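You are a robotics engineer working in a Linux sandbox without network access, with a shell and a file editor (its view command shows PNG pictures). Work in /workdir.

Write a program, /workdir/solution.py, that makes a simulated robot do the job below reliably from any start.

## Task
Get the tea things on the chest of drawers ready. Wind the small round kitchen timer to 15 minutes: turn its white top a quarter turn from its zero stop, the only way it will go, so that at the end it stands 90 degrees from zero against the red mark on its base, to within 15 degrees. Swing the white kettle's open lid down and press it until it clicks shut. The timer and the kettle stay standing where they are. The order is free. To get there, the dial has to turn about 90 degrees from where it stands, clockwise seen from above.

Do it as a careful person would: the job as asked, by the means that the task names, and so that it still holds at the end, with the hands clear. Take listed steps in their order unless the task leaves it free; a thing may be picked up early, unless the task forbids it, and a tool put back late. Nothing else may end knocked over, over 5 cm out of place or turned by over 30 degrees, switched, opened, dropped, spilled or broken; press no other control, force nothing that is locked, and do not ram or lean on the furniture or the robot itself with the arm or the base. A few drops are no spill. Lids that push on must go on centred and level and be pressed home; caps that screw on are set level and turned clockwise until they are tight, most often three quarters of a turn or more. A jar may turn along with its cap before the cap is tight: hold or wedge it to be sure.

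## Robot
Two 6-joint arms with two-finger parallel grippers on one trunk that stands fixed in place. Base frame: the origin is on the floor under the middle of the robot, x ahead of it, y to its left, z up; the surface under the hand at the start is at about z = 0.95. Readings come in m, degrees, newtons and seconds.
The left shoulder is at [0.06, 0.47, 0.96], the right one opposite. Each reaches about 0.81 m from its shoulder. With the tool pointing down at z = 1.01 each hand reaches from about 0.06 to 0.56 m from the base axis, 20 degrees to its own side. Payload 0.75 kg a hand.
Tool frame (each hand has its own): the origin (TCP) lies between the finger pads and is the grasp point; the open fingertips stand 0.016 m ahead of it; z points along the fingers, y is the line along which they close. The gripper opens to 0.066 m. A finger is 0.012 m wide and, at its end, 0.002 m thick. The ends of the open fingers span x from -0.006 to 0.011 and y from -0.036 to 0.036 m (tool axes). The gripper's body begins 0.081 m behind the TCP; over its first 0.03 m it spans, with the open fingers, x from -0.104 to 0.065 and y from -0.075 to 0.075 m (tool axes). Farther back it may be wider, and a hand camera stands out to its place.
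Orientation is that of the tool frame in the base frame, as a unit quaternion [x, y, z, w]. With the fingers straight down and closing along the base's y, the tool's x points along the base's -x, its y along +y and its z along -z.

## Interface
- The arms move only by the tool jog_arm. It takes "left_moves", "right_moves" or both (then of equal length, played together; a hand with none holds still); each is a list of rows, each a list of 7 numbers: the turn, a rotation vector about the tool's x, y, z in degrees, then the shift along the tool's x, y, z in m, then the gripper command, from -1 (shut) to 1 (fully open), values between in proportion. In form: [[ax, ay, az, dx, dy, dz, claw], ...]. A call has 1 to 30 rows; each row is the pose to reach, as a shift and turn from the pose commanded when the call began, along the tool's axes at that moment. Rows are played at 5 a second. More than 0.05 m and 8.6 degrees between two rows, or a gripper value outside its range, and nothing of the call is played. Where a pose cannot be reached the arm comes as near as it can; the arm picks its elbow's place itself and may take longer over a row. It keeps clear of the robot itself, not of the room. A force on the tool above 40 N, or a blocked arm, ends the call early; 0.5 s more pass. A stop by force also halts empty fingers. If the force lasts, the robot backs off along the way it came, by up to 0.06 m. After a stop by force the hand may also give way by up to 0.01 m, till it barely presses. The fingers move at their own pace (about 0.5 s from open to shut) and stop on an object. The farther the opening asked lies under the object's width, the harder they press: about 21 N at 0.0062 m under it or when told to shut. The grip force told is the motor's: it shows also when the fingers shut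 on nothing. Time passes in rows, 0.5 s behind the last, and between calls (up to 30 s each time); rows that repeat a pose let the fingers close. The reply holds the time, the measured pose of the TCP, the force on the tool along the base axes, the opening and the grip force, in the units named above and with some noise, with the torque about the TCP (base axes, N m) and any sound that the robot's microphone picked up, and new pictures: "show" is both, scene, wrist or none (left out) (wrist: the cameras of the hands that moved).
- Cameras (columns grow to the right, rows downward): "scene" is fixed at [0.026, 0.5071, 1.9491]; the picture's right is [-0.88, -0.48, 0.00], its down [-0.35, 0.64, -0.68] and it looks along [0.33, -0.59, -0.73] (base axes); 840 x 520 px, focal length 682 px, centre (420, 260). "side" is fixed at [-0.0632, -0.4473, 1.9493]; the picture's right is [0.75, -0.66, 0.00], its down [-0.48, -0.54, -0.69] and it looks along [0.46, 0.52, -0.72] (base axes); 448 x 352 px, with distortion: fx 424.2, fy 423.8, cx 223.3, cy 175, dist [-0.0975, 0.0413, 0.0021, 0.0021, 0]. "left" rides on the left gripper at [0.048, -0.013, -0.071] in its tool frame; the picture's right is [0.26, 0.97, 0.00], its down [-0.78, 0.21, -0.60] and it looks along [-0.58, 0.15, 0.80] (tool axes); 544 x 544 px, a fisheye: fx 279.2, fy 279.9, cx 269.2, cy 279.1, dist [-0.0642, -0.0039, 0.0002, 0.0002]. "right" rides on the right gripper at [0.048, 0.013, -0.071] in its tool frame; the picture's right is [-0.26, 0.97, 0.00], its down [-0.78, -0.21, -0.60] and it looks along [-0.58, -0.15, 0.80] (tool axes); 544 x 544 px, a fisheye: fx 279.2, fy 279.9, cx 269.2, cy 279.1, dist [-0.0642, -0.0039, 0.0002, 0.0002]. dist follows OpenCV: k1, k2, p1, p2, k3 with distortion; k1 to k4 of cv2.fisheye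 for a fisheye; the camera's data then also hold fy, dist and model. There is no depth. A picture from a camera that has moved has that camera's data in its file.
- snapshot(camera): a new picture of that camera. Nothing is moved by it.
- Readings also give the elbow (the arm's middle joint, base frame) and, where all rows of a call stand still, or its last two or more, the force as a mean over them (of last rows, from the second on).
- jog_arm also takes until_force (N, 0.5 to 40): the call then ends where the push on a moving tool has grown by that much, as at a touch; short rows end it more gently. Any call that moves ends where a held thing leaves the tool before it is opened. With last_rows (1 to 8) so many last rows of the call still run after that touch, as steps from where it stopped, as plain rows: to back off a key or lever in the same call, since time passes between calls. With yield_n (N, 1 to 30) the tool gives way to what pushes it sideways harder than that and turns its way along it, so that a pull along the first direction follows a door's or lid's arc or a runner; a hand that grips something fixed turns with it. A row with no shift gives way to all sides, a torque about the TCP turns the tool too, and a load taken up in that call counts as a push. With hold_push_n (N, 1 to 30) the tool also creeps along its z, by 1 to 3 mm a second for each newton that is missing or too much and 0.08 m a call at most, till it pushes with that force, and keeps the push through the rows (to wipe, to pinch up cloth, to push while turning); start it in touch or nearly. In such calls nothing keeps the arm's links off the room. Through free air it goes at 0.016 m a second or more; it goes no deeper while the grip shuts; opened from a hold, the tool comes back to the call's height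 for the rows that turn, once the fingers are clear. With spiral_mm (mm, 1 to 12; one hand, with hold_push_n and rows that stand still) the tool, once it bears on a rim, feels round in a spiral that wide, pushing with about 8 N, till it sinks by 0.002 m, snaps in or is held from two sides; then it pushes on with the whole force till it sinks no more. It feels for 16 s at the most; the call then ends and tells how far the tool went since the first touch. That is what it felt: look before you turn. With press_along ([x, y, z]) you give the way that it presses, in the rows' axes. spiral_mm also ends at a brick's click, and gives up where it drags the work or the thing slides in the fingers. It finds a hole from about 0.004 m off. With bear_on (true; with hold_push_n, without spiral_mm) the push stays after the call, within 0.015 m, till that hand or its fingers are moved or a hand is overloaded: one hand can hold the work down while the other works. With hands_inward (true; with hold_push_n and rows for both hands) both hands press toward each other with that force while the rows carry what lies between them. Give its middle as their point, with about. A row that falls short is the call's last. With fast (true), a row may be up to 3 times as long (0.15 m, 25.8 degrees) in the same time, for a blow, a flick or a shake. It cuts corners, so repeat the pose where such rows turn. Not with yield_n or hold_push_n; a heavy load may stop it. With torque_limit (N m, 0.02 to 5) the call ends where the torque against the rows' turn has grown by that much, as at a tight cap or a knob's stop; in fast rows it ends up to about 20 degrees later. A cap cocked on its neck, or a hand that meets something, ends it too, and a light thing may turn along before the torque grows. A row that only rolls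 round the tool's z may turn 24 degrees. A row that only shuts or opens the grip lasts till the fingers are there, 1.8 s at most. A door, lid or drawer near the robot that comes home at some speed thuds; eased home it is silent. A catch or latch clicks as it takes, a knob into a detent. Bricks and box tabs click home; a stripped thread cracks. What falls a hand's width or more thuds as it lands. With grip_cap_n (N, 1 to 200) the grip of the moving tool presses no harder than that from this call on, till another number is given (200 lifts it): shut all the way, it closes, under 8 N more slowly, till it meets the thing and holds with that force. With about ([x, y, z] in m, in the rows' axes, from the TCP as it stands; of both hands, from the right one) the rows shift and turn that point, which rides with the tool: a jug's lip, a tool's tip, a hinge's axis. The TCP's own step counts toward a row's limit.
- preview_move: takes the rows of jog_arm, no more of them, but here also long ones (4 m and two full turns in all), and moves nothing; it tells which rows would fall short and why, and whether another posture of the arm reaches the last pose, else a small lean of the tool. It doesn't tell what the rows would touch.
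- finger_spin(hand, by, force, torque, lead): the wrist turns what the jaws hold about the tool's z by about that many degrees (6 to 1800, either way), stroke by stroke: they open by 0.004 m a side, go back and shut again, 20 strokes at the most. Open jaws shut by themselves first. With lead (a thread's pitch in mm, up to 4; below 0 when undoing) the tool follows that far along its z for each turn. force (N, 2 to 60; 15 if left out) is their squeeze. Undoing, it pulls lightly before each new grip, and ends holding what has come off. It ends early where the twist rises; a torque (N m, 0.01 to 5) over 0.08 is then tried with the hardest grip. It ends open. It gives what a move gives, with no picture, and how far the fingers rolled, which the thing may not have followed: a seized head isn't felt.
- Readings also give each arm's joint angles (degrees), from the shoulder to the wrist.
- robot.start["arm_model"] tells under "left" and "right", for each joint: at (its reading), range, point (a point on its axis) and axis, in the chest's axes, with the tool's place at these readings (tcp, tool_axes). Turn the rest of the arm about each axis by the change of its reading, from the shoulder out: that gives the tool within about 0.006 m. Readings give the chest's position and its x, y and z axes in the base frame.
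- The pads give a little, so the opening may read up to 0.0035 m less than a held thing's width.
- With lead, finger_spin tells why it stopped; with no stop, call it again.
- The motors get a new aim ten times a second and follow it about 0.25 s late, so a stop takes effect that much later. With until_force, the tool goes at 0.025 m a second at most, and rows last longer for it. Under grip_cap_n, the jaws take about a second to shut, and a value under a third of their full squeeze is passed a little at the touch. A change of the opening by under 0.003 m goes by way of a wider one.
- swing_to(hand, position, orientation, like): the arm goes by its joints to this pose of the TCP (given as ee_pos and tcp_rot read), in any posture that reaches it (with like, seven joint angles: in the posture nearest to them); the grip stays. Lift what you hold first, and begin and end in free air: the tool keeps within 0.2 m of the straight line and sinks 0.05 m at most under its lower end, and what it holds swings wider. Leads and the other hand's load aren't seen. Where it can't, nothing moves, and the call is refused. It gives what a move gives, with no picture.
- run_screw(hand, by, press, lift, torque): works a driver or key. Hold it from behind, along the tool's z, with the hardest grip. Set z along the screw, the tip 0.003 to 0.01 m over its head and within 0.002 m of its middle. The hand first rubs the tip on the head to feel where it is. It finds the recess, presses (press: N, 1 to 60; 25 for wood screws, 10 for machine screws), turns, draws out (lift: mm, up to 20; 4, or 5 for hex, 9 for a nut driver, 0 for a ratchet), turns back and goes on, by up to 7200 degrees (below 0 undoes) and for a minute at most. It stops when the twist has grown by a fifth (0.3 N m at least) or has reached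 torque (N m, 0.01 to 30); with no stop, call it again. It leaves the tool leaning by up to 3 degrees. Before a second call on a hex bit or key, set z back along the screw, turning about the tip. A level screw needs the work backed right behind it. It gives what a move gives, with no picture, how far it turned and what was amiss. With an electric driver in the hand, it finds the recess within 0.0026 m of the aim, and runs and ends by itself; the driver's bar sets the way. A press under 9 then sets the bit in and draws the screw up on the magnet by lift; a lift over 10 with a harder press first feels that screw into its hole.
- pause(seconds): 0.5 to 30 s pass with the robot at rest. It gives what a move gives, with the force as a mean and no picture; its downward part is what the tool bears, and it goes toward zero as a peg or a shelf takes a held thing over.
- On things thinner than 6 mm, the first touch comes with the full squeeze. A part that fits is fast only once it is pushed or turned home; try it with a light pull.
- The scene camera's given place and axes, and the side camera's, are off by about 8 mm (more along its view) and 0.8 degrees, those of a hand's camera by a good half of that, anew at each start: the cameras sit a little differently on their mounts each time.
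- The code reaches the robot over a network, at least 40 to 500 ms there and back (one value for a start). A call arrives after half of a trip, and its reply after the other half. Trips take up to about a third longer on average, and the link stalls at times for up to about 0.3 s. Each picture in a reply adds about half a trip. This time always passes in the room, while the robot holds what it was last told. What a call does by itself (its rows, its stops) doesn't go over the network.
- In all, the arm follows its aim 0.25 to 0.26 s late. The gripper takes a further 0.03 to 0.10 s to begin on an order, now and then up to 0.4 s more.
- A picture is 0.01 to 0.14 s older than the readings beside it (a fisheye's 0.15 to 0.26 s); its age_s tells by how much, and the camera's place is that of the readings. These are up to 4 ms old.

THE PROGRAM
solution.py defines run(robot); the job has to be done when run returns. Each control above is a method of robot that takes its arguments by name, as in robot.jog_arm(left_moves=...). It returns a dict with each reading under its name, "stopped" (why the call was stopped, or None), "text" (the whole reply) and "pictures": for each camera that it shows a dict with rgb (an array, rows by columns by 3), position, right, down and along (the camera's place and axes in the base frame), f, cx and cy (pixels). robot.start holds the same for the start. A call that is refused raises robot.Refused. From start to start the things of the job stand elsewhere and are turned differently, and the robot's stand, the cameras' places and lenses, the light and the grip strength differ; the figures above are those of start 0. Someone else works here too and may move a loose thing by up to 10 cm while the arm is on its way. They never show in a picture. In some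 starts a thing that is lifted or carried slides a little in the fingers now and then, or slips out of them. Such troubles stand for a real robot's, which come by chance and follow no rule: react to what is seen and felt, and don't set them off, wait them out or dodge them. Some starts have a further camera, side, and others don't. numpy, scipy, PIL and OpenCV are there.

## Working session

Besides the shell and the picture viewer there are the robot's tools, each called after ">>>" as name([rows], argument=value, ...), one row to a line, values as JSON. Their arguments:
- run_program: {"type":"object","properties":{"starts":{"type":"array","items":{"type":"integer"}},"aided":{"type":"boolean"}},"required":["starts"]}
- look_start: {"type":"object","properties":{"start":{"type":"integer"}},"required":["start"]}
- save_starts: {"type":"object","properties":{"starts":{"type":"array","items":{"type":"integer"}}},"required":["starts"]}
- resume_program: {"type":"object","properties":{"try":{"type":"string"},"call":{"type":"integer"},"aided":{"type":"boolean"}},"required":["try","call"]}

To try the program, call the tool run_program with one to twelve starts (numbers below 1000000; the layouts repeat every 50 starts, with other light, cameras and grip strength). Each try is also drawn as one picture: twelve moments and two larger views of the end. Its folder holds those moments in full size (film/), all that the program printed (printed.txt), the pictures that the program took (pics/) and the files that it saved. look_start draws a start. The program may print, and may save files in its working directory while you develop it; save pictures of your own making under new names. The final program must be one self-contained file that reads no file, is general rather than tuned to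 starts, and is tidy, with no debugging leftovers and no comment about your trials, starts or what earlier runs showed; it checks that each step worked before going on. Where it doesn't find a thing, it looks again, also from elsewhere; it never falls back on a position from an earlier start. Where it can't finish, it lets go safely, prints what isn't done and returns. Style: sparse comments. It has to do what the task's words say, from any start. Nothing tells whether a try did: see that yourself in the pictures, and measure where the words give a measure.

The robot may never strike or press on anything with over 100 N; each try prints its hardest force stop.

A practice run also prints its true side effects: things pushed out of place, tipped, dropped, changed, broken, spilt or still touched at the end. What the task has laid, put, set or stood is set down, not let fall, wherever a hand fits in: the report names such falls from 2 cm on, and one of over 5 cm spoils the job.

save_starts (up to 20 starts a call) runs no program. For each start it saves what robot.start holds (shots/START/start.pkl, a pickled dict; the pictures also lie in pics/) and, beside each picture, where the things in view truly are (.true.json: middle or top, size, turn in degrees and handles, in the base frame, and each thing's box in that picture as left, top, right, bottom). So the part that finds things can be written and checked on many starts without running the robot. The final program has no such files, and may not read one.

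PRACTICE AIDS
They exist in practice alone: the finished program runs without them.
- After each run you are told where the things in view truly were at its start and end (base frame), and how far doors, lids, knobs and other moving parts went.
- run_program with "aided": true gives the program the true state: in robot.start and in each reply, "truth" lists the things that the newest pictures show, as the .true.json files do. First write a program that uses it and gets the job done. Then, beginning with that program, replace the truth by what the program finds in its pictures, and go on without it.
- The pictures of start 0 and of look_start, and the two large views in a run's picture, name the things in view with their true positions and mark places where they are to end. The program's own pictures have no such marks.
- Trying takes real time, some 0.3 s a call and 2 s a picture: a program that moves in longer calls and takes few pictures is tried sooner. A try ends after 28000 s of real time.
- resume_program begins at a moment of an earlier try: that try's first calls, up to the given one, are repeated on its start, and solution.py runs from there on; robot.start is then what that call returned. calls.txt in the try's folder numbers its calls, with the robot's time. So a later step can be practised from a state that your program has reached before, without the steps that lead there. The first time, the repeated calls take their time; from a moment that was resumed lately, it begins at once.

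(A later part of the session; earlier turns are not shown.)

```bash
cd /workdir; ls; ls dev runs; wc dev/main.py; cat dev/main.py
```

```text
dev
pics
runs
shots
solution.py
start0
dev:
a1.py
common.py
core.py
d1.pkl
d1.py
d2.py
d3.py
e1.py
e2.py
e3.py
e4.py
e5.py
f1.py
f2.py
f3.py
fingers.pkl
hand0.py
j1.py
j2.py
j3.py
j4.py
k1.py
k2.py
kettle.py
lib0.py
m0.png
m1.png
m1.py
m2.py
m3.py
main.py
main_v1.py
mont.py
p1.py
p2.py
s1.py
scale.py
show.py
t1.py
v1.py
wrap.py
x1.py
x2.py
x3.py

runs:
003_start0
004_start0
005_start25
005_start34
006_start25
007_start0
007_start25
008_start0
008_start8
009_start0
009_start8
010_start0
010_start10
010_start6
010_start8
011_start6
012_start16
012_start17
012_start18
012_start2
012_start22
012_start29
012_start32
012_start35
012_start38
012_start5
012_start7
012_start9
013_start51
013_start53
013_start70
014_start51
014_start53
014_start54
014_start61
014_start62
014_start63
014_start64
014_start81
  843  4510 39091 dev/main.py
"""Shut the kettle's lid, then wind the kitchen timer to 15 minutes."""
import copy
from itertools import islice
from typing import NamedTuple

import cv2
import numpy as np
from scipy.ndimage import gaussian_filter1d, grey_closing, map_coordinates, median_filter
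from scipy.optimize import least_squares
from scipy.spatial.transform import Rotation as Rot

UP = np.array([0.0, 0.0, 1.0])
CIRCLE = np.arange(360)
TOP_Z = 0.95
WORKSPACE = np.array([0.45, 0.0, TOP_Z]), (0.3, 0.65, 0)

# Outline of the open finger on the +y side (tool frame); edges are (from, to, samples).
FINGER = np.array([
    [19.7, 54.6, -36.4], [8.8, 34.8, 15.1], [9.0, 32.9, 15.3], [-0.9, 32.8, 15.2],
    [-25.8, 39.8, -52.7], [-22.7, 41.2, -58.8], [-19.7, 41.2, -59.3], [-19.2, 41.2, -61.0],
    [-19.4, 41.2, -71.3], [3.7, 41.0, -56.1], [17.7, 41.4, -55.9], [16.2, 40.1, -50.1],
    [9.7, 39.9, -43.2], [6.0, 38.8, -24.8]]) / 1000
FINGER_EDGES = [(0, 1, 14), (2, 3, 6), (3, 4, 18), (5, 6, 2), (7, 8, 4), (10, 9, 4), (12, 11, 3), (13, 12, 4)]
# The hand as balls: x, y, z in the tool frame, and radius.
HAND_BALLS = np.array([
    [4, 35, 10, 8], [4, -35, 10, 8], [0, 45, -20, 18], [0, -45, -20, 18], [0, 52, -55, 28], [0, -52, -55, 28],
    [0, 50, -95, 32], [0, -50, -95, 32], [50, 0, -78, 20], [-82, 0, -113, 34], [0, 0, -140, 45],
    [0, 0, -200, 40]]) / 1000
TIPS = np.array([0.0, 0.0, 0.016])

# The kettle's own axes: origin at its foot, x toward the spout. The lid's: origin at the hinge, z outward.
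BODY_HEIGHTS, BODY_RADII = [0.017, 0.03, 0.08, 0.19], [0.075, 0.077, 0.073, 0.06]
HINGE = np.array([-0.062, 0.0, 0.199])
LID_OPEN = 82.0
LID_RIM = np.array([[min(0.062 + 0.06 * np.cos(a), 0.111), 0.06 * np.sin(a), 0.0]
                    for a in np.radians(np.arange(-160, 161, 10))])

DIAL_HEIGHT = 0.048
DIAL_RADIUS = 0.031
DIAL_PROFILE = np.array([[31.0, -13.0], [31.1, 4.4], [28.2, 10.1], [25.0, 12.2], [20.0, 14.0]]) / 1000
# The print on the dial in degrees from its zero: numerals with their widths, and ticks, alike on both halves.
NUMERALS = {0: 8, 60: 15, 120: 15, 240: 15, 300: 15}
TICKS = 6 * np.array([0, 2, 3, 5, 6, 9, 10, 13, 14, 17, 20, 21, 24, 25, 28, 29])
# A little past the quarter turn, since the wound timer runs back.
DIAL_GOAL = 93.0
DIAL_TOLERANCE = 6.0
GRIP_DEPTH = 0.004

LOOKOUT = [-95, 55, 0, 80, 0]
SHOULDER = np.eye(6)[1]
# Degrees by which a joint trails, per lever (m per degree): the shoulder as it rises, and each joint per newton.
SHOULDER_LAG = 250.0
GIVE = np.degrees(1) ** 2 / np.array([200, 200, 200, 100, 100, 100])


class Setback(Exception):
    """A step did not work out."""


def unit(v):
    return v / (np.linalg.norm(v, axis=-1, keepdims=True) + 1e-12)


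def dot(a, b):
    return np.sum(a * b, axis=-1)


def wrap(angle):
    return (angle + 180) % 360 - 180


def level(azimuth):
    a = np.radians(azimuth)
    return np.stack([np.cos(a), np.sin(a), 0 * a], -1)


def bearing(v):
    return np.degrees(np.arctan2(v[..., 1], v[..., 0]))


def turn(axes, *angles):
    return Rot.from_euler(axes, np.stack(np.broadcast_arrays(*angles), -1), degrees=True)


def tool_frame(heading, lean):
    """Fingers down, their tips swung toward the heading by the lean; they close on a level line."""
    return turn("ZY", heading, 180 - lean)


def combinations(*values):
    return [v.ravel() for v in np.meshgrid(*values)]


def grid(middle, span, step):
    return middle + np.stack(combinations(*(np.arange(-s, s + step / 2, step) for s in span)), -1)


def peak(places, scores):
    near = np.linalg.norm(places - places[scores.argmax()], axis=1) < 0.025
    return places[near & (scores > scores.max() - 0.05)].mean(axis=0)


def sample(image, uv):
    return map_coordinates(image, [uv[..., 1], uv[..., 0]], order=1, mode="nearest")


class Pose(NamedTuple):
    position: np.ndarray
    rotation: Rot

    def point(self, local):
        return self.position + self.rotation.apply(local)

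    def local(self, point):
        return self.rotation.inv().apply(point - self.position)


class View:
    """A picture with its camera."""

    def __init__(self, picture):
        self.rgb = cv2.GaussianBlur(np.asarray(picture["rgb"], np.float32), (0, 0), 0.7)
        self.red, self.green, self.blue = np.log(self.rgb + 10).transpose(2, 0, 1)
        self.position = np.array(picture["position"], float)
        self.axes = np.array([picture["right"], picture["down"], picture["along"]], float)
        self.focal = np.array([picture["f"], picture.get("fy", picture["f"])], float)
        self.centre = np.array([picture["cx"], picture["cy"]], float)
        self.dist = np.array(picture.get("dist", np.zeros(5)), float)
        self.fisheye = picture.get("model") == "fisheye"

    def placed(self, position, axes):
        view = copy.copy(self)
        view.position, view.axes = position, axes
        return view

    def project(self, points):
        q = (points - self.position) @ self.axes.T
        k = self.dist
        if self.fisheye:
            r = np.hypot(q[..., 0], q[..., 1]) + 1e-12
            t = np.minimum(np.arctan2(r, q[..., 2]), 1.8)
            xy = q[..., :2] * (t * np.polyval([*k[3::-1], 1], t * t) / r)[..., None]
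        else:
            depth = np.maximum(q[..., 2], 1e-3)
            x, y = q[..., 0] / depth, q[..., 1] / depth
            r = np.minimum(x * x + y * y, 1.5)
            gain = np.polyval([k[4], k[1], k[0], 1], r)
            xy = np.stack([x * gain + 2 * k[2] * x * y + k[3] * (r + 2 * x * x),
                           y * gain + 2 * k[3] * x * y + k[2] * (r + 2 * y * y)], -1)
        return xy * self.focal + self.centre

    def pixels(self, length, place):
        return self.focal[0] * length / np.linalg.norm(place - self.position)

    def shows(self, uv):
        height, width = self.red.shape
        inside = np.all((uv > 1) & (uv < [width - 2, height - 2]), axis=-1)
        if self.fisheye:
            inside &= np.linalg.norm(uv - self.centre, axis=-1) < self.focal[0]
        return inside

    def edge(self, points, tangents):
        """Pixels of an edge and the normals to the right of its run."""
        uv = self.project(points)
        run = unit(self.project(points + 1e-4 * unit(tangents)) - uv)
        return uv, np.stack([-run[..., 1], run[..., 0]], -1)

    def contrast(self, shade, outline, width):
        """How clearly outlines part dark from bright, from -1 to 1."""
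        uv, normal = outline
        step = sample(shade, uv + width * normal) - sample(shade, uv - width * normal)
        return (np.clip(step / 0.55, -1, 1) * self.shows(uv)).mean(axis=-1)


def fit_edges(view, channel, outline, x, spread, reaches, mean=None):
    """Fit outline(x), pixels with normals from dark to bright; gives x and the share that lies on edges."""
    image = view.rgb[..., channel]
    mean = x if mean is None else mean
    for reach in reaches:
        uv, normal = outline(x)
        steps = np.arange(-reach, reach + 0.01, 0.25)
        line = uv[:, None] + normal[:, None] * steps[:, None]
        rise = sample(image, line + normal[:, None]) - sample(image, line - normal[:, None])
        best = np.argmax(rise * (1 - 0.3 * (steps / max(reach, 6)) ** 2), axis=1)
        index = np.arange(len(uv))
        found = line[index, best]
        valid = (rise[index, best] > 6) & (best > 0) & (best < len(steps) - 1) & view.shows(found)

        def misses(x):
            uv, normal = outline(x)
            return dot(uv - found, normal) * valid

        def cost(change):
            miss = misses(x + change) / (reach / 4)
            return np.r_[1.5 * np.sign(miss) * np.sqrt(np.log1p(miss ** 2)), (x + change - mean) / spread]

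        x = x + least_squares(cost, np.zeros(len(x)), x_scale=spread, max_nfev=12).x
    return x, np.mean(valid & (np.abs(misses(x)) < reaches[-1] * 0.6))


def fit_mount(view):
    """Correct a hand camera's place in the tool frame by the open fingers that it sees."""
    points = np.vstack([np.linspace(FINGER[a], FINGER[b], n + 2)[1:-1] for a, b, n in FINGER_EDGES])
    runs = np.vstack([np.tile(FINGER[b] - FINGER[a], (n, 1)) for a, b, n in FINGER_EDGES])
    points, runs = np.vstack([points, points * [1, -1, 1]]), np.vstack([runs, runs * [-1, 1, -1]])

    def mounted(x):
        return view.placed(view.position + x[:3], Rot.from_rotvec(x[3:]).apply(view.axes))

    shifts = grid(0, [0.015] * 3, 0.0025)
    shift = shifts[view.contrast(view.red, view.edge(points - shifts[:, None], runs), 5).argmax()]
    x, quality = fit_edges(view, 0, lambda x: mounted(x).edge(points, runs), np.r_[shift, 0, 0, 0],
                           0.0055, (10, 6, 3, 2), mean=np.zeros(6))
    return mounted(x), quality


class Kettle(NamedTuple):
    foot: np.ndarray
    yaw: float
    lid: float

    def on_lid(self, points, angle):
        return self.foot + turn("ZY", self.yaw, 0).apply(HINGE) + turn("ZY", self.yaw, -angle).apply(points)

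    def lid_outline(self, view):
        rim = self.on_lid(LID_RIM, self.lid)
        uv, normal = view.edge(rim, np.gradient(rim, axis=-2))
        return uv, normal * np.sign(dot(normal, uv - uv.mean(axis=-2, keepdims=True)))[..., None]

    def body_outline(self, view):
        """The lower part of the white body: its two sides and its near bottom edge."""
        side = np.linspace(0.035, 0.13, 6)
        height = np.r_[side[::-1], np.full(9, BODY_HEIGHTS[0]), side][:, None]
        around = bearing(view.position - self.foot) + np.r_[[-90] * 6, np.linspace(-70, 70, 9), [90] * 6]
        points = self.foot + level(around) * np.interp(height, BODY_HEIGHTS, BODY_RADII) + UP * height
        return view.edge(points, -np.gradient(points, axis=-2))

    def posts(self):
        """Upright cylinders around it: the middle of the top, and the radius."""
        parts = [(0, 0.11, 0.077), (0, 0.21, 0.068), (0.06, 0.2, 0.022), (0.012, 0.228, 0.015), (-0.11, 0.2, 0.035)]
        if self.lid:
            parts.append((-0.055, 0.31, 0.055))
        return [[*(self.foot + ahead * level(self.yaw) + top * UP), radius] for ahead, top, radius in parts]


def find_kettle(view, known_yaw):
    """Search the whole top for the kettle. A shut lid is told from an open one only once the yaw is known."""
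    feet = grid(*WORKSPACE, 0.006)[:, None]
    width = view.pixels(0.007, WORKSPACE[0])
    body = view.contrast(view.blue, Kettle(feet, 0, 0).body_outline(view), width)
    likely = np.argsort(-body)[:300]
    if known_yaw is None:
        lids = [(yaw, LID_OPEN) for yaw in range(-180, 180, 5)]
    else:
        lids = [(known_yaw + change, LID_OPEN) for change in range(-45, 46, 5)] + [(known_yaw, 0)]
    scores = np.array([view.contrast(view.red, Kettle(feet[likely], *lid).lid_outline(view), width) for lid in lids])
    scores = (scores + body[likely]) / 2
    if scores.max() < 0.68:
        return None
    i, j = np.unravel_index(scores.argmax(), scores.shape)
    yaw, angle = lids[i]

    def kettle(x):
        return Kettle(np.r_[x[:2], TOP_Z], x[2], angle)

    def outline(x):
        return np.concatenate([kettle(x).body_outline(view), kettle(x).lid_outline(view)], axis=1)

    spread = np.array([0.02, 0.02, 15 if angle else 0.1])
    return kettle(fit_edges(view, 0, outline, np.r_[feet[likely[j], 0, :2], yaw], spread, (5, 3))[0])


def fit_lid(view, guess):
    """The kettle as a hand camera shows it by its lid, open or down."""
    feet = grid(guess.foot, (0.06, 0.06, 0.03), 0.006)
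    width = view.pixels(0.008, guess.foot + HINGE[2] * UP)
    scores = {angle: view.contrast(view.red, Kettle(feet[:, None], guess.yaw, angle).lid_outline(view), width)
              for angle in (LID_OPEN, 0)}
    for angle, score in scores.items():
        if score.max() > 0.7:
            x, quality = fit_edges(view, 0, lambda x: Kettle(x[:3], x[3], angle).lid_outline(view),
                                   np.r_[peak(feet, score), guess.yaw], np.array([0.01, 0.01, 0.01, 2]), (12, 8, 5))
            if quality > 0.45:
                return Kettle(x[:3], guess.yaw, angle)
    raise Setback("the hand camera does not show the lid")


def dial_contour(eye, centre, count):
    """Points of the dial's outline as seen from eye, with their outward normals."""
    centre = centre[..., None, :]
    distance = np.linalg.norm(centre - eye, axis=-1, keepdims=True)
    sight = (centre - eye) / distance
    across = unit(np.cross(sight, [0.6, 0.0, 0.8]))
    angle = np.linspace(0, 2 * np.pi, count, endpoint=False)[:, None]
    lean = np.minimum(0.029 / distance, 0.9)
    normal = (across * np.cos(angle) + np.cross(sight, across) * np.sin(angle)) * np.sqrt(1 - lean ** 2) - sight * lean
    outward = normal * [1, 1, 0]
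    support = np.stack([np.linalg.norm(outward, axis=-1), normal[..., 2]], -1) @ DIAL_PROFILE.T
    corner = DIAL_PROFILE[support.argmax(axis=-1)]
    return centre + unit(outward) * corner[..., :1] + UP * corner[..., 1:], normal


def find_dial(view, middle, span, least):
    """The place near middle that looks most like a white knob on brown wood, if it scores at least that."""
    places = grid(middle, span, 0.005)
    hub = view.project(places)[:, None]
    spokes = view.project(dial_contour(view.position, places, 16)[0]) - hub
    inner, outer = hub + 0.75 * spokes, hub + 1.25 * spokes
    warmth = view.red - view.green
    white = np.minimum(sample(view.blue, inner), sample(view.blue, hub + 0.3 * spokes))
    step = np.clip((white - sample(view.blue, outer)) / 0.7, -1, 1)
    brown = np.clip((sample(warmth, outer) - sample(warmth, inner)) / 0.1, -1, 1)
    scores = ((0.7 * step + 0.3 * brown) * view.shows(outer)).mean(axis=1)
    return peak(places, scores) if scores.max() > least else None


def fit_dial(view, guess, span, least):
    def outline(centre):
        points, normal = dial_contour(view.position, centre, 64)
        return view.edge(points, np.cross(points - view.position, normal))

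    for start in (find_dial(view, guess, (span, span, 0), 0.6), guess):
        if start is not None:
            size = view.pixels(DIAL_RADIUS, start)
            centre, quality = fit_edges(view, 2, outline, start, 0.02, (4 + size / 5, 3 + size / 10, 4, 3))
            if quality > least:
< truncated lines 421-621 >
...     self.heard_click |= "click" in reply["text"]
        self.picture = View(reply["pictures"][self.side])
        if self.mount_quality < 0.85:
            read = self.pose(self.read)
            mount, quality = fit_mount(self.picture.placed(read.local(self.picture.position),
                                                           read.rotation.inv().apply(self.picture.axes)))
            if quality > self.mount_quality:
                self.mount, self.mount_quality = mount, quality
        return self.view()

    def view(self):
        pose = self.pose(self.now)
        return self.picture.placed(pose.point(self.mount.position), pose.rotation.apply(self.mount.axes))

    def fit_slack(self, sightings, height):
        """Fit the wrist's slack to sightings (reading, place in the tool frame) of one thing at a known height."""
        reads, seen = map(np.array, zip(*sightings))
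        sight = unit(seen - self.mount.position)

        def misses(x):
            miss = self.pose(reads + np.r_[0, 0, 0, x[3:]]).local(x[:3]) - seen
            return miss - 0.7 * sight * dot(miss, sight)[:, None]

        def cost(x):
            return np.r_[misses(x).ravel() / 0.0008, (x[2] - height) / 0.006, x[3:] / 3]

        x = least_squares(cost, np.r_[self.pose(self.read).point(seen[-1]), 0, 0, 0], x_scale="jac").x
        if np.abs(misses(x)).max() > 0.005 or np.abs(x[3:]).max() > 10:
            self.slack = np.zeros(6)
            raise Setback("the timer has been moved")
        self.slack = np.r_[0, 0, 0, x[3:]]


class Job:
    """The two steps, and what is known of the kettle and the timer."""

    def __init__(self, robot):
        self.robot = robot
        self.hands = [Hand(robot, side) for side in ("right", "left")]
        self.hand = None
        self.kettle = self.kettle_yaw = self.dial = self.mark = None
        self.sightings = []
        self.wound = 0.0
        self.first_view = 0

    def posts(self, timer=True):
        posts = [[0, 0, TOP_Z, 10]] + (self.kettle.posts() if self.kettle else [])
        if timer and self.dial is not None:
            posts.append([*(self.dial + DIAL_PROFILE[-1, 1] * UP), DIAL_RADIUS])
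        return posts

    def ease(self, hand, postures, room):
        """0 for easy postures with that much room round the hand, else less; -inf where it cannot go."""
        gap = hand.clearance(postures, self.posts(timer=False))
        ease = np.minimum(gap / room, 1) - 1 - hand.strain(postures)
        return np.where(hand.reaches(postures) & (gap > 0.008), ease, -np.inf)

    def park(self):
        if self.hand:
            self.hand.travel(self.hand.folded(self.hand.now[0]), self.posts())
            self.hand.move(self.hand.home)
            self.hand = None

    def use(self, hand, place):
        """One arm works at a time. It turns toward the place while folded, so as not to sweep the top."""
        if hand is not self.hand:
            self.park()
            self.hand = hand
            hand.renew_aim()
            hand.move(hand.folded(bearing(place - hand.shoulder)))

    def fixed_views(self):
        for camera in ("scene", "side"):
            if camera in self.robot.start["pictures"]:
                yield View(self.robot.snapshot(camera=camera)["pictures"][camera])

    def overviews(self):
        """Pictures of the whole top, from one place after another."""
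        yield from self.fixed_views()
        for share in (0, 0.5):
            for hand in self.hands:
                self.use(hand, WORKSPACE[0] + hand.shoulder * [0, share, 0])
                hand.move(np.r_[hand.now[0], LOOKOUT])
                views = [*self.fixed_views(), hand.look()]
                self.park()
                yield from views

    def survey(self, views=None):
        """Update the places of the kettle and the timer; tells for each whether it was found."""
        kettle = dial = None
        for view in views or islice(self.overviews(), self.first_view, None):
            kettle = kettle or find_kettle(view, self.kettle_yaw)
            if dial is None:
                dial = find_dial(view, WORKSPACE[0] + DIAL_HEIGHT * UP, WORKSPACE[1], 0.8)
            if kettle and dial is not None:
                break
        self.kettle = kettle or self.kettle
        self.dial = self.dial if dial is None else dial
        return kettle is not None, dial is not None

    def plan_push(self):
        """The hand, its orientation and the spot on the lid, beside the knob, for a push from behind."""
        kettle, plans = self.kettle, []
        for hand in self.hands:
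            ahead = bearing(kettle.foot - hand.shoulder)
            spot = np.array([0.065, 0.034 * np.sign(wrap(kettle.yaw - ahead)), 0.005])
            aside, lean = combinations(np.arange(-60, 61, 5), np.arange(60, 81, 2))
            frames = tool_frame(ahead + aside, lean)
            path = [hand.posture(kettle.on_lid(spot, angle), frames) for angle in (LID_OPEN, 55, 25, 0)]
            askew = np.abs(wrap(ahead + aside - kettle.yaw))
            fits = np.all([hand.reaches(postures) for postures in path], axis=0) & (askew < 70)
            cost = lean + 0.2 * askew + np.maximum(askew - 45, 0) + 40 * hand.strain(np.array(path)).max(axis=0)
            merit = np.where(fits, -cost, -np.inf)
            plans.append((merit.max(), hand, frames[merit.argmax()], spot))
        return best_plan(plans, "the lid")

    def face_lid(self):
        """Bring a hand near the lid in stages, and find the lid anew at each."""
        for distance in (0.14, 0.08):
            hand, frame, spot = self.plan_push()
            middle = self.kettle.on_lid(spot * [1, 0, 1], LID_OPEN)
            self.use(hand, middle)
            hand.travel(hand.posture(middle, frame, TIPS + distance * UP), self.posts())
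            self.kettle = fit_lid(hand.look(), self.kettle)
            self.kettle_yaw = self.kettle.yaw
        return hand, frame, spot

    def push_lid(self):
        hand, frame, spot = self.face_lid()
        try:
            hand.grip(-1.0)
            hand.move(hand.posture(self.kettle.on_lid(spot + 0.025 * UP, LID_OPEN), frame), 0.01)
            for angle in (70, 50, 30, 17):
                hand.move(hand.posture(self.kettle.on_lid(spot, angle), frame), 0.005)
            hand.press_down(8 if self.kettle.lid else 16)
        finally:
            hand.lift(0.08)
            hand.move(hand.posture(self.kettle.on_lid(spot, LID_OPEN), frame, TIPS + 0.12 * UP))
            hand.grip(1.0)

    def lid_trouble(self):
        """Look at the kettle; gives what is amiss with its lid, or None."""
        if not self.survey()[0]:
            raise Setback("the kettle was not found")
        if self.kettle.lid:
            return "the lid is still open"
        return None if any(hand.heard_click for hand in self.hands) else "the lid is down, but no click was heard"

    def shut_lid(self):
        if self.lid_trouble():
            self.push_lid()
            self.park()
            trouble = self.lid_trouble()
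            if trouble:
                raise Setback(trouble)

    def sight(self, span=0.02, least=0.58):
        """Find the dial in a hand's picture. Its sightings together also give the slack in the wrist."""
        hand = self.hand
        seen = hand.pose(hand.now).local(fit_dial(hand.look(), self.dial, span, least))
        if self.sightings is not None:
            self.sightings.append((hand.read, seen))
            hand.fit_slack(self.sightings, TOP_Z + DIAL_HEIGHT)
        shift = hand.pose(hand.now).point(seen) - self.dial
        self.dial = self.dial + shift
        if self.kettle:
            self.kettle = self.kettle._replace(foot=self.kettle.foot + shift)
        return seen

    def face_timer(self, hand):
        """Bring this hand over the timer, unless it is there."""
        if hand is self.hand:
            return
        self.use(hand, self.dial)
        self.sightings = []
        aside, lean = combinations(np.arange(-90, 91, 10), np.arange(10, 61, 5))
        for stage, distance in enumerate((0.19, 0.13, 0.08)):
            frames = tool_frame(bearing(self.dial - hand.shoulder) + aside, lean)
            postures = hand.posture(self.dial, frames, distance * UP)
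            merit = self.ease(hand, postures, 0.06) - 0.005 * lean - 0.001 * np.abs(aside)
            hand.travel(*best_plan(zip(merit, postures), "the timer"), self.posts())
            if stage == 0:
                self.survey(self.fixed_views())
            self.sight(0.06)

    def mark_visibility(self, eyes):
        """How well a mark at each azimuth would show from these places, from 0 to 1."""
        return np.clip((unit(eyes - self.dial) @ level(CIRCLE).T - 0.25) / 0.45, 0, 1)

    def plan_view(self, odds):
        """The hand and the posture that are likeliest to show the red mark."""
        plans = []
        for hand in self.hands:
            ahead = bearing(self.dial - hand.shoulder)
            roll, lean = combinations(np.arange(-160, 161, 10), np.arange(0, 46, 7.5))
            frames = turn("ZYZ", ahead, 180 - lean, roll)
            for spot in np.array([[-0.08, 0, 0.04], [-0.06, 0, 0.055], [-0.035, 0, 0.065], [0, 0, 0.08]]):
                postures = hand.posture(self.dial, frames, spot)
                eyes = hand.pose(postures).point(self.hand.mount.position)
                merit = (self.mark_visibility(eyes) @ odds / odds.sum() + self.ease(hand, postures, 0.035)
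                         - 0.0005 * np.abs(roll) - 0.001 * lean - 0.35 * (hand is not self.hand))
                merit[hand.clearance(postures, self.posts()) < 0.02] = -np.inf
                merit[hand.pose(postures).point(TIPS)[:, 2] < self.dial[2] + 0.02] = -np.inf
                plans.append((merit.max(), hand, frames[merit.argmax()], spot))
        return best_plan(plans, "a view of the timer")

    def read_dial(self):
        """Degrees from the dial's zero to the red mark, or None if the mark does not show from anywhere."""
        scores = np.zeros(len(CIRCLE))
        prior = 1.0 if self.mark is None else 0.02 + np.exp(-(wrap(CIRCLE - self.mark) / 15) ** 2)
        for _ in range(6):
            odds = np.roll(np.exp((scores - scores.max()) / 0.1), round(self.wound)) + 0.002
            hand, frame, spot = self.plan_view(prior * gaussian_filter1d(odds, 6, mode="wrap"))
            self.face_timer(hand)
            hand.travel(hand.posture(self.dial, frame, spot), self.posts())
            self.sight(0.03)
            view = hand.view()
            fresh = zero_scores(view, self.dial)
            scores += fresh
            mark = find_mark(view, self.dial)
            if mark is not None:
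                readings = np.arange(-20, 160)
                zeros = np.round(mark - readings).astype(int) % 360
                best = np.argmax(scores[zeros] + 0.1 * (np.abs(readings - self.wound) < 15))
                if fresh[zeros[best]] > 0.4:
                    self.mark = mark
                    return float(readings[best])
            prior = prior * (1 - 0.98 * self.mark_visibility(view.position) ** 0.5)
        return None

    def plan_grip(self, angle, hands):
        """The hand, heading, lean and stroke for a turn: upright if reach and the kettle allow, and all of it."""
        plans = []
        for hand in hands:
            aside, lean = combinations(np.arange(-120, 121, 10), np.arange(0, 46, 2.5))
            middle = bearing(self.dial - hand.shoulder) + aside
            for strokes in (1, 2, 3):
                stroke = angle / strokes
                ease = np.min([self.ease(hand, hand.posture(self.dial, tool_frame(middle + part * stroke, lean)), 0.025)
                               for part in np.linspace(-0.5, 0.5, 7)], axis=0)
                merit = ease - 0.02 * lean - 0.0003 * np.abs(aside) - 0.4 * strokes - 0.2 * (hand is not self.hand)
                best = merit.argmax()
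                plans.append((merit[best], hand, middle[best] + stroke / 2, lean[best], stroke))
        return best_plan(plans, "the timer's dial")

    def turn_dial(self, angle):
        """One clockwise stroke. The hand bears down meanwhile, or the base would turn along."""
        self.face_timer(self.plan_grip(angle, self.hands)[0])
        hand, heading, lean, stroke = self.plan_grip(angle, [self.hand])
        frame = tool_frame(heading, lean)

        def over_dial(height):
            return hand.raised(hand.posture(self.dial, frame, TIPS - GRIP_DEPTH * UP), height)

        hand.travel(over_dial(0.08), self.posts())
        try:
            for height in (0.05, 0.03):
                hand.settle(over_dial(height), 0.003)
                self.sight()
            self.sightings = None
            for height in (0.018, 0):
                hand.settle(over_dial(height), 0.001)
            if np.abs(self.sight(least=0.4) - TIPS + GRIP_DEPTH * UP).max() > 0.005:
                raise Setback("the fingers are not round the dial")
            hand.grip(-1.0)
            if abs(hand.reading("grip_width") - 2 * DIAL_RADIUS) > 0.004:
                raise Setback("the fingers do not hold the dial")
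            self.wound += hand.twist(self.dial, stroke)
        finally:
            hand.grip(1.0)
            hand.lift(0.07)

    def wind_timer(self):
        if not self.survey()[1]:
            raise Setback("the timer was not found")
        self.face_timer(self.plan_grip(DIAL_GOAL - self.wound, self.hands)[0])
        for strokes_left in range(6, -1, -1):
            reading = self.read_dial()
            self.wound = self.wound if reading is None else reading
            if abs(self.wound - DIAL_GOAL) <= DIAL_TOLERANCE:
                break
            if not strokes_left:
                raise Setback(f"the dial stands at {self.wound:.0f} degrees")
            self.turn_dial(DIAL_GOAL - self.wound)
        if reading is None:
            raise Setback("the dial was turned, but the red mark was not seen to check it")

    def attempt(self, step):
        """Try a step a few times, the later ones from other views; gives why it failed, or None."""
        for first_view in (0, 0, 0, 1, 2):
            self.first_view = first_view
            try:
                self.park()
                step()
                self.park()
                return None
            except (Setback, self.robot.Refused) as setback:
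                reason = str(setback)
        try:
            self.park()
        except (Setback, self.robot.Refused):
            reason += "; the hand could not be drawn back"
        return reason


def best_plan(plans, what):
    merit, *plan = max(plans, key=lambda plan: plan[0])
    if merit == -np.inf:
        raise Setback(f"{what} is out of reach")
    return plan


def run(robot):
    job = Job(robot)
    for name, step in (("shutting the kettle's lid", job.shut_lid), ("winding the timer", job.wind_timer)):
        reason = job.attempt(step)
        print(f"Not done: {name}: {reason}." if reason else f"Done: {name}.")
```

```bash
cd /workdir; sed -n 300,545p dev/main.py
```

```text
    return centre + unit(outward) * corner[..., :1] + UP * corner[..., 1:], normal


def find_dial(view, middle, span, least):
    """The place near middle that looks most like a white knob on brown wood, if it scores at least that."""
    places = grid(middle, span, 0.005)
    hub = view.project(places)[:, None]
    spokes = view.project(dial_contour(view.position, places, 16)[0]) - hub
    inner, outer = hub + 0.75 * spokes, hub + 1.25 * spokes
    warmth = view.red - view.green
    white = np.minimum(sample(view.blue, inner), sample(view.blue, hub + 0.3 * spokes))
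    step = np.clip((white - sample(view.blue, outer)) / 0.7, -1, 1)
    brown = np.clip((sample(warmth, outer) - sample(warmth, inner)) / 0.1, -1, 1)
    scores = ((0.7 * step + 0.3 * brown) * view.shows(outer)).mean(axis=1)
    return peak(places, scores) if scores.max() > least else None


def fit_dial(view, guess, span, least):
    def outline(centre):
        points, normal = dial_contour(view.position, centre, 64)
        return view.edge(points, np.cross(points - view.position, normal))

    for start in (find_dial(view, guess, (span, span, 0), 0.6), guess):
        if start is not None:
            size = view.pixels(DIAL_RADIUS, start)
            centre, quality = fit_edges(view, 2, outline, start, 0.02, (4 + size / 5, 3 + size / 10, 4, 3))
            if quality > least:
                return centre
    raise Setback("the hand camera does not show the timer")


def unroll(view, shade, centre, azimuths, low, high):
    """The mean shade of a band round the timer's side."""
    points = centre + DIAL_RADIUS * level(azimuths) + UP * np.linspace(low, high, 8)[:, None, None]
    return sample(shade, view.project(points)).mean(axis=0)


def zero_scores(view, centre):
    """For each azimuth, how well the dial's print agrees with its zero standing there."""
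    aside = np.arange(-58, 59)
    azimuths = bearing(view.position - centre) + aside
    weight = np.cos(np.radians(aside))
    on_dial = azimuths - CIRCLE[:, None]
    numerals = sum(np.abs(wrap(on_dial - at)) < width / 2 for at, width in NUMERALS.items())
    ticks = sum(np.abs(wrap(2 * (on_dial - at))) < 2 for at in TICKS)
    scores = np.zeros(len(CIRCLE))
    for printed, low, high in ((numerals, -0.004, 0.003), (ticks, -0.0105, -0.0055)):
        shade = unroll(view, view.green, centre, azimuths, low, high)
        ink = np.vstack([grey_closing(shade, 21) - shade, gaussian_filter1d(1.0 * printed, 1.7)])
        ink = unit((ink - np.average(ink, axis=1, weights=weight ** 2)[:, None]) * weight)
        scores += ink[1:] @ ink[0] / 2
    return scores


def find_mark(view, centre):
    """The azimuth of the red mark on the timer's base, if it shows."""
    azimuths = bearing(view.position - centre) + np.arange(-75, 76)
    redness = gaussian_filter1d(unroll(view, view.red - view.green, centre, azimuths, -0.023, -0.015), 1.5)
    redness = (redness - median_filter(redness, 41))[15:-15]
    return azimuths[15 + redness.argmax()] if redness.max() > 0.15 else None


class Arm:
    """Kinematics. A posture is six joint angles: bearing, shoulder (down), elbow, and the wrist's three."""

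    def __init__(self, start, side):
        model = start["arm_model"][side]
        joints = np.array([*np.array(model["point"])[[1, 3, 5]], model["tcp"]])
        self.shoulder = start["chest position"] + joints[0] @ np.array(start["chest axes"])
        self.upper, self.fore, self.tool = np.linalg.norm(np.diff(joints, axis=0), axis=1)

    def posture(self, place, rotation, point=TIPS):
        """The posture that brings this point of the tool to the place; stretched out, if that is too far."""
        wrist = place - rotation.apply(point + self.tool * UP) - self.shoulder
        span = np.linalg.norm(wrist, axis=-1)
        elbow = np.arccos(np.clip((span ** 2 - self.upper ** 2 - self.fore ** 2) / (2 * self.upper * self.fore), -1, 1))
        rise = np.arcsin(wrist[..., 2] / span) + np.arctan2(np.sin(elbow), self.upper / self.fore + np.cos(elbow))
        arm = bearing(wrist), -np.degrees(rise), np.degrees(elbow)
        hand = turn("ZY", arm[0], arm[1] + arm[2]).inv() * rotation * turn("ZY", 0, -90)
        return np.concatenate([np.stack(arm, -1), hand.as_euler("XYX", degrees=True)], -1)

    def pose(self, posture):
        azimuth, shoulder, elbow, *wrist = posture.T
        upper, fore = turn("ZY", azimuth, shoulder), turn("ZY", azimuth, shoulder + elbow)
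        rotation = fore * turn("XYX", *wrist) * turn("ZY", 0, 90)
        links = upper.apply([self.upper, 0, 0]) + fore.apply([self.fore, 0, 0]) + rotation.apply(self.tool * UP)
        return Pose(self.shoulder + links, rotation)

    def reaches(self, posture):
        _, shoulder, elbow, twist, bend, roll = posture.T
        return ((shoulder > -130) & (elbow > 26) & (elbow < 150)
                & (np.abs(twist) < 80) & (bend > 14) & (bend < 118) & (np.abs(roll) < 165))

    def strain(self, posture):
        """From 0 to 1 as the arm nears full stretch, where its friction reads as a large force."""
        return np.clip((44 - posture[..., 2]) / 18, 0, 1)

    def levers(self, posture):
        """How far the tips sink per degree of each joint."""
        heights = self.pose(posture + np.vstack([np.zeros(6), np.eye(6)])).point(TIPS)[:, 2]
        return heights[0] - heights[1:]

    def raised(self, posture, height):
        """The posture lifted by the shoulder alone, which keeps the other joints' friction out of it."""
        return posture - SHOULDER * height / self.levers(posture)[1]

    def clearance(self, postures, posts):
        """For each posture, the gap between the hand and the nearest of some upright cylinders."""
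        pose = self.pose(postures)
        posts = np.array(posts)
        apart = np.stack([pose.point(ball[:3]) for ball in HAND_BALLS], -2)[..., None, :] - posts[:, :3]
        beside, above = np.hypot(apart[..., 0], apart[..., 1]) - posts[:, 3], apart[..., 2]
        gap = np.where((beside > 0) & (above > 0), np.hypot(beside, above), np.maximum(beside, above))
        return (gap - HAND_BALLS[:, 3:]).min(axis=(-2, -1))


class Hand(Arm):
    """One arm with its gripper and camera. Postures are true ones: the readings plus the wrist's slack."""

    def __init__(self, robot, side):
        super().__init__(robot.start, side)
        self.robot, self.side = robot, side
        self.claw = 1.0
        self.heard_click = False
        self.slack = np.zeros(6)
        self.sinking_lag = 0.0
        self.picture = self.mount = None
        self.mount_quality = -1
        self.take(robot.start)
        self.home = self.aim = self.read

    def take(self, reply):
        self.reply = reply
        self.read = self.posture(self.reading("ee_pos"), Rot.from_quat(self.reading("tcp_rot")), 0)
        self.heard_click |= "click" in reply["text"]

    def reading(self, name):
        return np.array(self.reply[f"{self.side}_{name}"])

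    @property
    def now(self):
        return self.read + self.slack

    def play(self, aims, **options):
        for part in np.array_split(np.array(aims), -(-len(aims) // 22)):
            origin, poses = self.pose(self.aim), self.pose(part)
            rows = np.c_[(origin.rotation.inv() * poses.rotation).as_rotvec(degrees=True),
                         origin.local(poses.position), np.full(len(part), self.claw)]
            self.take(self.robot.jog_arm(**{f"{self.side}_moves": rows.tolist()}, **options))
            self.aim = self.read if self.reply["stopped"] else part[-1]
            if self.reply["stopped"]:
                raise Setback(self.reply["stopped"])

    def glide(self, aim, step):
        poses = self.pose(np.linspace(self.aim, aim, 21))
        shifts = np.linalg.norm(np.diff(poses.position, axis=0), axis=1)
        turns = np.degrees((poses.rotation[1:] * poses.rotation[:-1].inv()).magnitude())
        count = int(20 * max(shifts.max() / step, turns.max() / 7.5)) + 1
        before = self.read
        self.play([*np.linspace(self.aim, aim, count + 1)[1:], aim])
        if self.read[1] > before[1] + 1:
            self.sinking_lag = self.aim[1] - self.read[1]

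    def move(self, posture, step=0.025):
        lag = SHOULDER_LAG * self.levers(posture)[1] if posture[1] < self.now[1] else 0
        self.glide(posture - self.slack - lag * SHOULDER, step)

    def settle(self, posture, within):
        """Go on to a posture nearby, making up for the joints' lag till the tips are that near it."""
        for _ in range(7):
            self.glide(self.aim + posture - self.now, 0.005)
            miss = self.pose(posture).local(self.pose(self.now).point(TIPS)) - TIPS
            if np.linalg.norm(miss * [0.6, 1, 0.6]) < within:
                return

    def travel(self, goal, posts):
        """Move through free air, as high as it takes to pass the posts."""
        routes = []
        for lift in (0, 0.04, 0.1, 0.2):
            bends = [self.raised(self.now, lift), self.raised(goal, lift)]
            path = np.linspace([self.now, *bends], [*bends, goal], 25).reshape(-1, 6)
            routes.append((min(self.clearance(path, posts).min(), 0.04) - 0.05 * lift, bends if lift else []))
        for posture in [*max(routes, key=lambda route: route[0])[1], goal]:
            self.move(posture)

    def folded(self, azimuth):
        return np.r_[azimuth, self.home[1:]]

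    def grip(self, claw):
        if claw != self.claw:
            self.claw = claw
            self.play([self.aim] * 2)

    def lift(self, height):
        self.move(self.raised(self.now, height), 0.01)

    def press_down(self, force):
        before, down = self.read, self.pose(self.now).rotation.inv().apply(-UP)
        self.play([self.aim] * 15, hold_push_n=force, press_along=down.tolist())
        self.aim = self.aim + self.read - before

    def renew_aim(self):
        """An absolute move to where the hand is makes the commanded pose known."""
        self.aim = self.read
        self.take(self.robot.swing_to(hand=self.side, position=self.reading("ee_pos").tolist(),
                                      orientation=self.reading("tcp_rot").tolist(),
                                      like=self.reading("joint angles").tolist()))

    def twist(self, centre, angle):
        """Turn clockwise about the vertical through centre, bearing down; gives how far the hand went round."""
        start, lag = self.pose(self.now), self.aim - self.now
        turns = turn("ZY", np.linspace(0, -angle, int(abs(angle) / 5) + 2), 0)
        postures = self.posture(centre, turns * start.rotation, start.local(centre))
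        levers = self.levers(self.now)
        rising = np.clip(-np.gradient(postures[:, 1]) / 0.15, 0, 1)
        aims = postures + lag
        aims[:, 1] = postures[:, 1] + self.sinking_lag - rising * SHOULDER_LAG * levers[1]
        # Much more than this, and the pads slide down onto the base.
        aims += min(0.42 * self.reading("finger_force"), 10) * levers * GIVE
        self.play([*np.linspace(self.aim, aims[0], 6)[1:], aims[0]])
        self.play([*aims, aims[-1]])
        self.glide(self.now + lag, 0.008)
        return -(self.pose(self.now).rotation * start.rotation.inv()).as_rotvec(degrees=True)[2]

    def look(self):
        self.grip(1.0)
        reply = self.robot.snapshot(camera=self.side)
        self.heard_click |= "click" in reply["text"]
        self.picture = View(reply["pictures"][self.side])
        if self.mount_quality < 0.85:
            read = self.pose(self.read)
            mount, quality = fit_mount(self.picture.placed(read.local(self.picture.position),
                                                           read.rotation.inv().apply(self.picture.axes)))
            if quality > self.mount_quality:
                self.mount, self.mount_quality = mount, quality
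        return self.view()

    def view(self):
        pose = self.pose(self.now)
        return self.picture.placed(pose.point(self.mount.position), pose.rotation.apply(self.mount.axes))

    def fit_slack(self, sightings, height):
        """Fit the wrist's slack to sightings (reading, place in the tool frame) of one thing at a known height."""
        reads, seen = map(np.array, zip(*sightings))
        sight = unit(seen - self.mount.position)
```

```bash
cd /workdir; cp dev/main.py solution.py; cat dev/wrap.py; cat dev/a1.py; cat dev/m3.py
```

```text
import pickle as _pk, traceback as _tb, time as _time
_LOG=dict(calls=[],pics=[]);_OUT=[];_S={}
np.set_printoptions(suppress=True,precision=4,linewidth=200)
def _say(*a,loud=False):
    t=' '.join(map(str,a));_OUT.append(f"{_S.get('clock',0):6.1f} "+t)
    if loud:print(t)
class _Proxy:
    def __init__(s,r): s._r=r;s.start=r.start;s.Refused=r.Refused
    def __getattr__(s,n):
        def f(**k):
            try:r=getattr(s._r,n)(**k)
            except s._r.Refused as e:_say('REFUSED',n,e,loud=True);raise
            _S['clock']=r.get('clock',_S.get('clock',0))
            ex=[l for l in r['text'].split('\n') if l and not l.startswith(('left_','right_','chest','clock','left joints','right joints','stops so far'))]
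            if ex and n!='snapshot':_say('TEXT',n,ex,loud='click' not in ex[0])
            for cam,p in (r.get('pictures') or {}).items():
                T={t['name']:t for t in r.get('truth') or []};_S['T']=T
                h=_S['job'].hand
                _LOG['pics'].append(dict(cam=cam,pic={**p,'rgb':cv2.imencode('.png',p['rgb'])[1]},truth=T,read=h and h.read,slack=h and h.slack,dial=_S['job'].dial,kettle=_S['job'].kettle and tuple(_S['job'].kettle)))
                _say('pic',len(_LOG['pics'])-1,cam,[[t[k] for k in('centre','now','yaw','tilt') if k in t] for t in T.values() if t['name'] in('dial','kitchen timer','kettle lid')])
            return r
        return f
def _hook(owner,name,show,loud=False):
    f=owner[name] if isinstance(owner,dict) else getattr(owner,name)
    def g(*a,**k):
        try:r=f(*a,**k)
        except Setback as e:
            _say('SETBACK',name,e,loud=name in('shut_lid','wind_timer'));raise
        _say(' ',name,show(r,*a,**k),loud=loud);return r
    if isinstance(owner,dict):owner[name]=g
    else:setattr(owner,name,g)
def _st(r,h,*a,**k):
    _LOG['calls'].append(dict(side=h.side,aim=h.aim,read=h.read,slack=h.slack,F=h.reading('wrist_force'),T=h.reading('wrist_torque'),j=h.reading('joint angles'),opt=k))
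    p=h.pose(h.now)
    return f"{h.side[0]} tips {p.point(TIPS)} lead {((h.pose(h.aim).position-h.pose(h.read).position)*1000).round(1)} rv {(p.rotation*tool_frame(0,0).inv()).as_euler('ZYX',degrees=True).round(1)} F {h.reading('wrist_force')} Tz {h.reading('wrist_torque')[2]} w {h.reading('grip_width')} {h.reading('finger_force')} dq {(h.aim-h.read)[1:3].round(1)} el {h.read[2]:.0f}"
_hook(Hand,'play',_st)
_hook(Hand,'renew_aim',_st)
_hook(Hand,'twist',lambda r,*a:round(r,1))
_hook(globals(),'fit_mount',lambda r,*a:f"{r[0].position} {r[1]:.2f}")
_hook(globals(),'fit_lid',lambda r,*a:r)
_hook(globals(),'fit_edges',lambda r,*a,**k:round(r[1],2))
_hook(globals(),'find_mark',lambda r,v,c:f"{r} cam az {bearing(v.position-c):.0f} el {np.degrees(np.arcsin(unit(v.position-c)[2])):.0f}")
_hook(globals(),'zero_scores',lambda r,*a:f"{r.argmax()} {r.max():.2f}")
_hook(Job,'survey',lambda r,j,*a:f"{r} {j.kettle} {j.dial}")
_hook(Job,"sight",lambda r,j,*a,**k:f"seen {((r-TIPS)*1000).round(1)} dial {j.dial} slack {j.hand.slack[3:].round(1)}")
_hook(Job,'plan_push',lambda r,*a:f"{r[0].side} {(r[1]*tool_frame(0,0).inv()).as_euler('ZYX',degrees=True).round()}")
_hook(Job,'plan_grip',lambda r,*a:_S.setdefault('pg',0)*0*0 or _S.update(grip=f"{r[0].side} head {r[1]:.0f} lean {r[2]} stroke {r[3]:.0f}") or _S['grip'])
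_hook(Job,'turn_dial',lambda r,*a:_S['grip'],loud=True)
_hook(Job,'read_dial',lambda r,j:f"{r} mark {j.mark and round(j.mark)} true {[[t[k] for k in('now','yaw') if k in t] for t in _S['T'].values() if t['name'] in('dial','kitchen timer')]} pics {len(_LOG['pics'])} t {_S['clock']}",loud=True)
_hook(Job,'shut_lid',lambda *a:'ok');_hook(Job,'wind_timer',lambda *a:'ok')
_init=Job.__init__
def _ini(j,r): _S['job']=j;_init(j,r)
Job.__init__=_ini
_run=run
def run(robot):
    try:_run(_Proxy(robot))
    except Exception:_say(_tb.format_exc(),loud=True)
    finally:
        _pk.dump(_LOG,open('log.pkl','wb'));open('trace.txt','w').write('\n'.join(_OUT)+'\n')
import glob,re,sys,numpy as np
num=lambda s:np.array(re.findall(r'-?\d+\.?\d*(?:e[-+]\d+)?',s),float)
for f in sorted(sum([glob.glob(f'../runs/{p}/trace.txt') for p in sys.argv[1:]],[])):
    L=open(f).read().split('\n');out=[f[8:-10]]
    P=[(i,l) for i,l in enumerate(L) if ' play ' in l and 'tips' in l]
    g=lambda l,k:num(re.search(k+r' \[([^\]]*)\]',l).group(1))
    out.append('Fmax %d'%max(np.linalg.norm(g(l,' F')) for i,l in P))
    for i,l in enumerate(L):
        if '  twist' in l:
            p=[x for j,x in P if j<i][-4:];seen=[x for x in L[:i] if 'sight seen' in x][-1]
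            out.append(f"| seen {g(seen,'seen')} w {p[0].split(' w ')[1][:11]} sink {np.round([1000*(g(p[0],'tips')[2]-g(x,'tips')[2]) for x in p[1:3]],1)} Fz {[int(g(x,' F')[2]) for x in p[:3]]}")
    q=[float(L[i-1].split()[-1]) for i,l in enumerate(L) if 'sight seen' in l and 'fit_edges' in L[i-1]]
    ql=[float(L[i-1].split()[-1]) for i,l in enumerate(L) if 'fit_lid K' in l]
    out.append(f"| qd {min(q or [9])} ql {ql} mt {[l.split()[-1] for l in L if 'fit_mount' in l]}".replace("'",''))
    out.append('slack %.1f'%max([np.abs(g(l,'slack')).max() for l in L if 'sight seen' in l] or [0]))
    out+= [l for l in L if 'SETBACK' in l][:1]
    print(*out)
from common import *
import sys
from main import *
from multiprocessing import Pool
np.set_printoptions(suppress=True,precision=2,linewidth=200)
def two(f):
    o=[]
    for i,p in enumerate(pickle.load(open(f,'rb'))['pics']):
        if p['cam'] in('scene','side') and 'kettle lid' in p['truth']:
            v=View({**p['pic'],'rgb':cv2.imdecode(p['pic']['rgb'],1)})
            feet=grid(*WORKSPACE,.006)[:,None];w=v.pixels(.007,WORKSPACE[0]);b=v.contrast(v.blue,Kettle(feet,0,0).body_outline(v),w);l=np.argsort(-b)[:300]
            sc=lambda y,a:((v.contrast(v.red,Kettle(feet[l],y,a).lid_outline(v),w)+b[l])/2).max()
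            k=find_kettle(v,90.);T=p['truth'];e=np.linalg.norm((k.foot-T['kettle lid']['pivot']-[0,.062,0])[:2]) if k else -1
            d=find_dial(v,WORKSPACE[0]+DIAL_HEIGHT*UP,WORKSPACE[1],.8);ed=-1 if d is None else np.linalg.norm(d-T['dial']['centre']) if 'dial' in T else 9
            o.append((f[8:-8],i,p['cam'],p['read'] is None,T['kettle lid']['now']>5,max(sc(y,82) for y in range(45,136,5)),sc(90,0),e,ed))
    return o
if __name__=='__main__':
    with Pool(2) as P:R=sum(P.map(two,sorted(glob.glob(f'../runs/{sys.argv[1]}/log.pkl'))),[])
    for cam in('scene','side'):
        for parked in(True,False):
            for op in(True,False):
                r=np.array([x[5:] for x in R if x[2:5]==(cam,parked,op)])
                if len(r):print(cam,'parked',parked,'open',op,len(r),'open sc',r[:,0].min().round(2),r[:,0].max().round(2),'shut sc',r[:,1].min().round(2),r[:,1].max().round(2),'err',r[:,2].max().round(3),(r[:,2]<0).sum(),'dial',r[:,3].max().round(3),(r[:,3]<0).sum())
    print([x[:2]+x[-1:] for x in R if x[-1]>.04])
```

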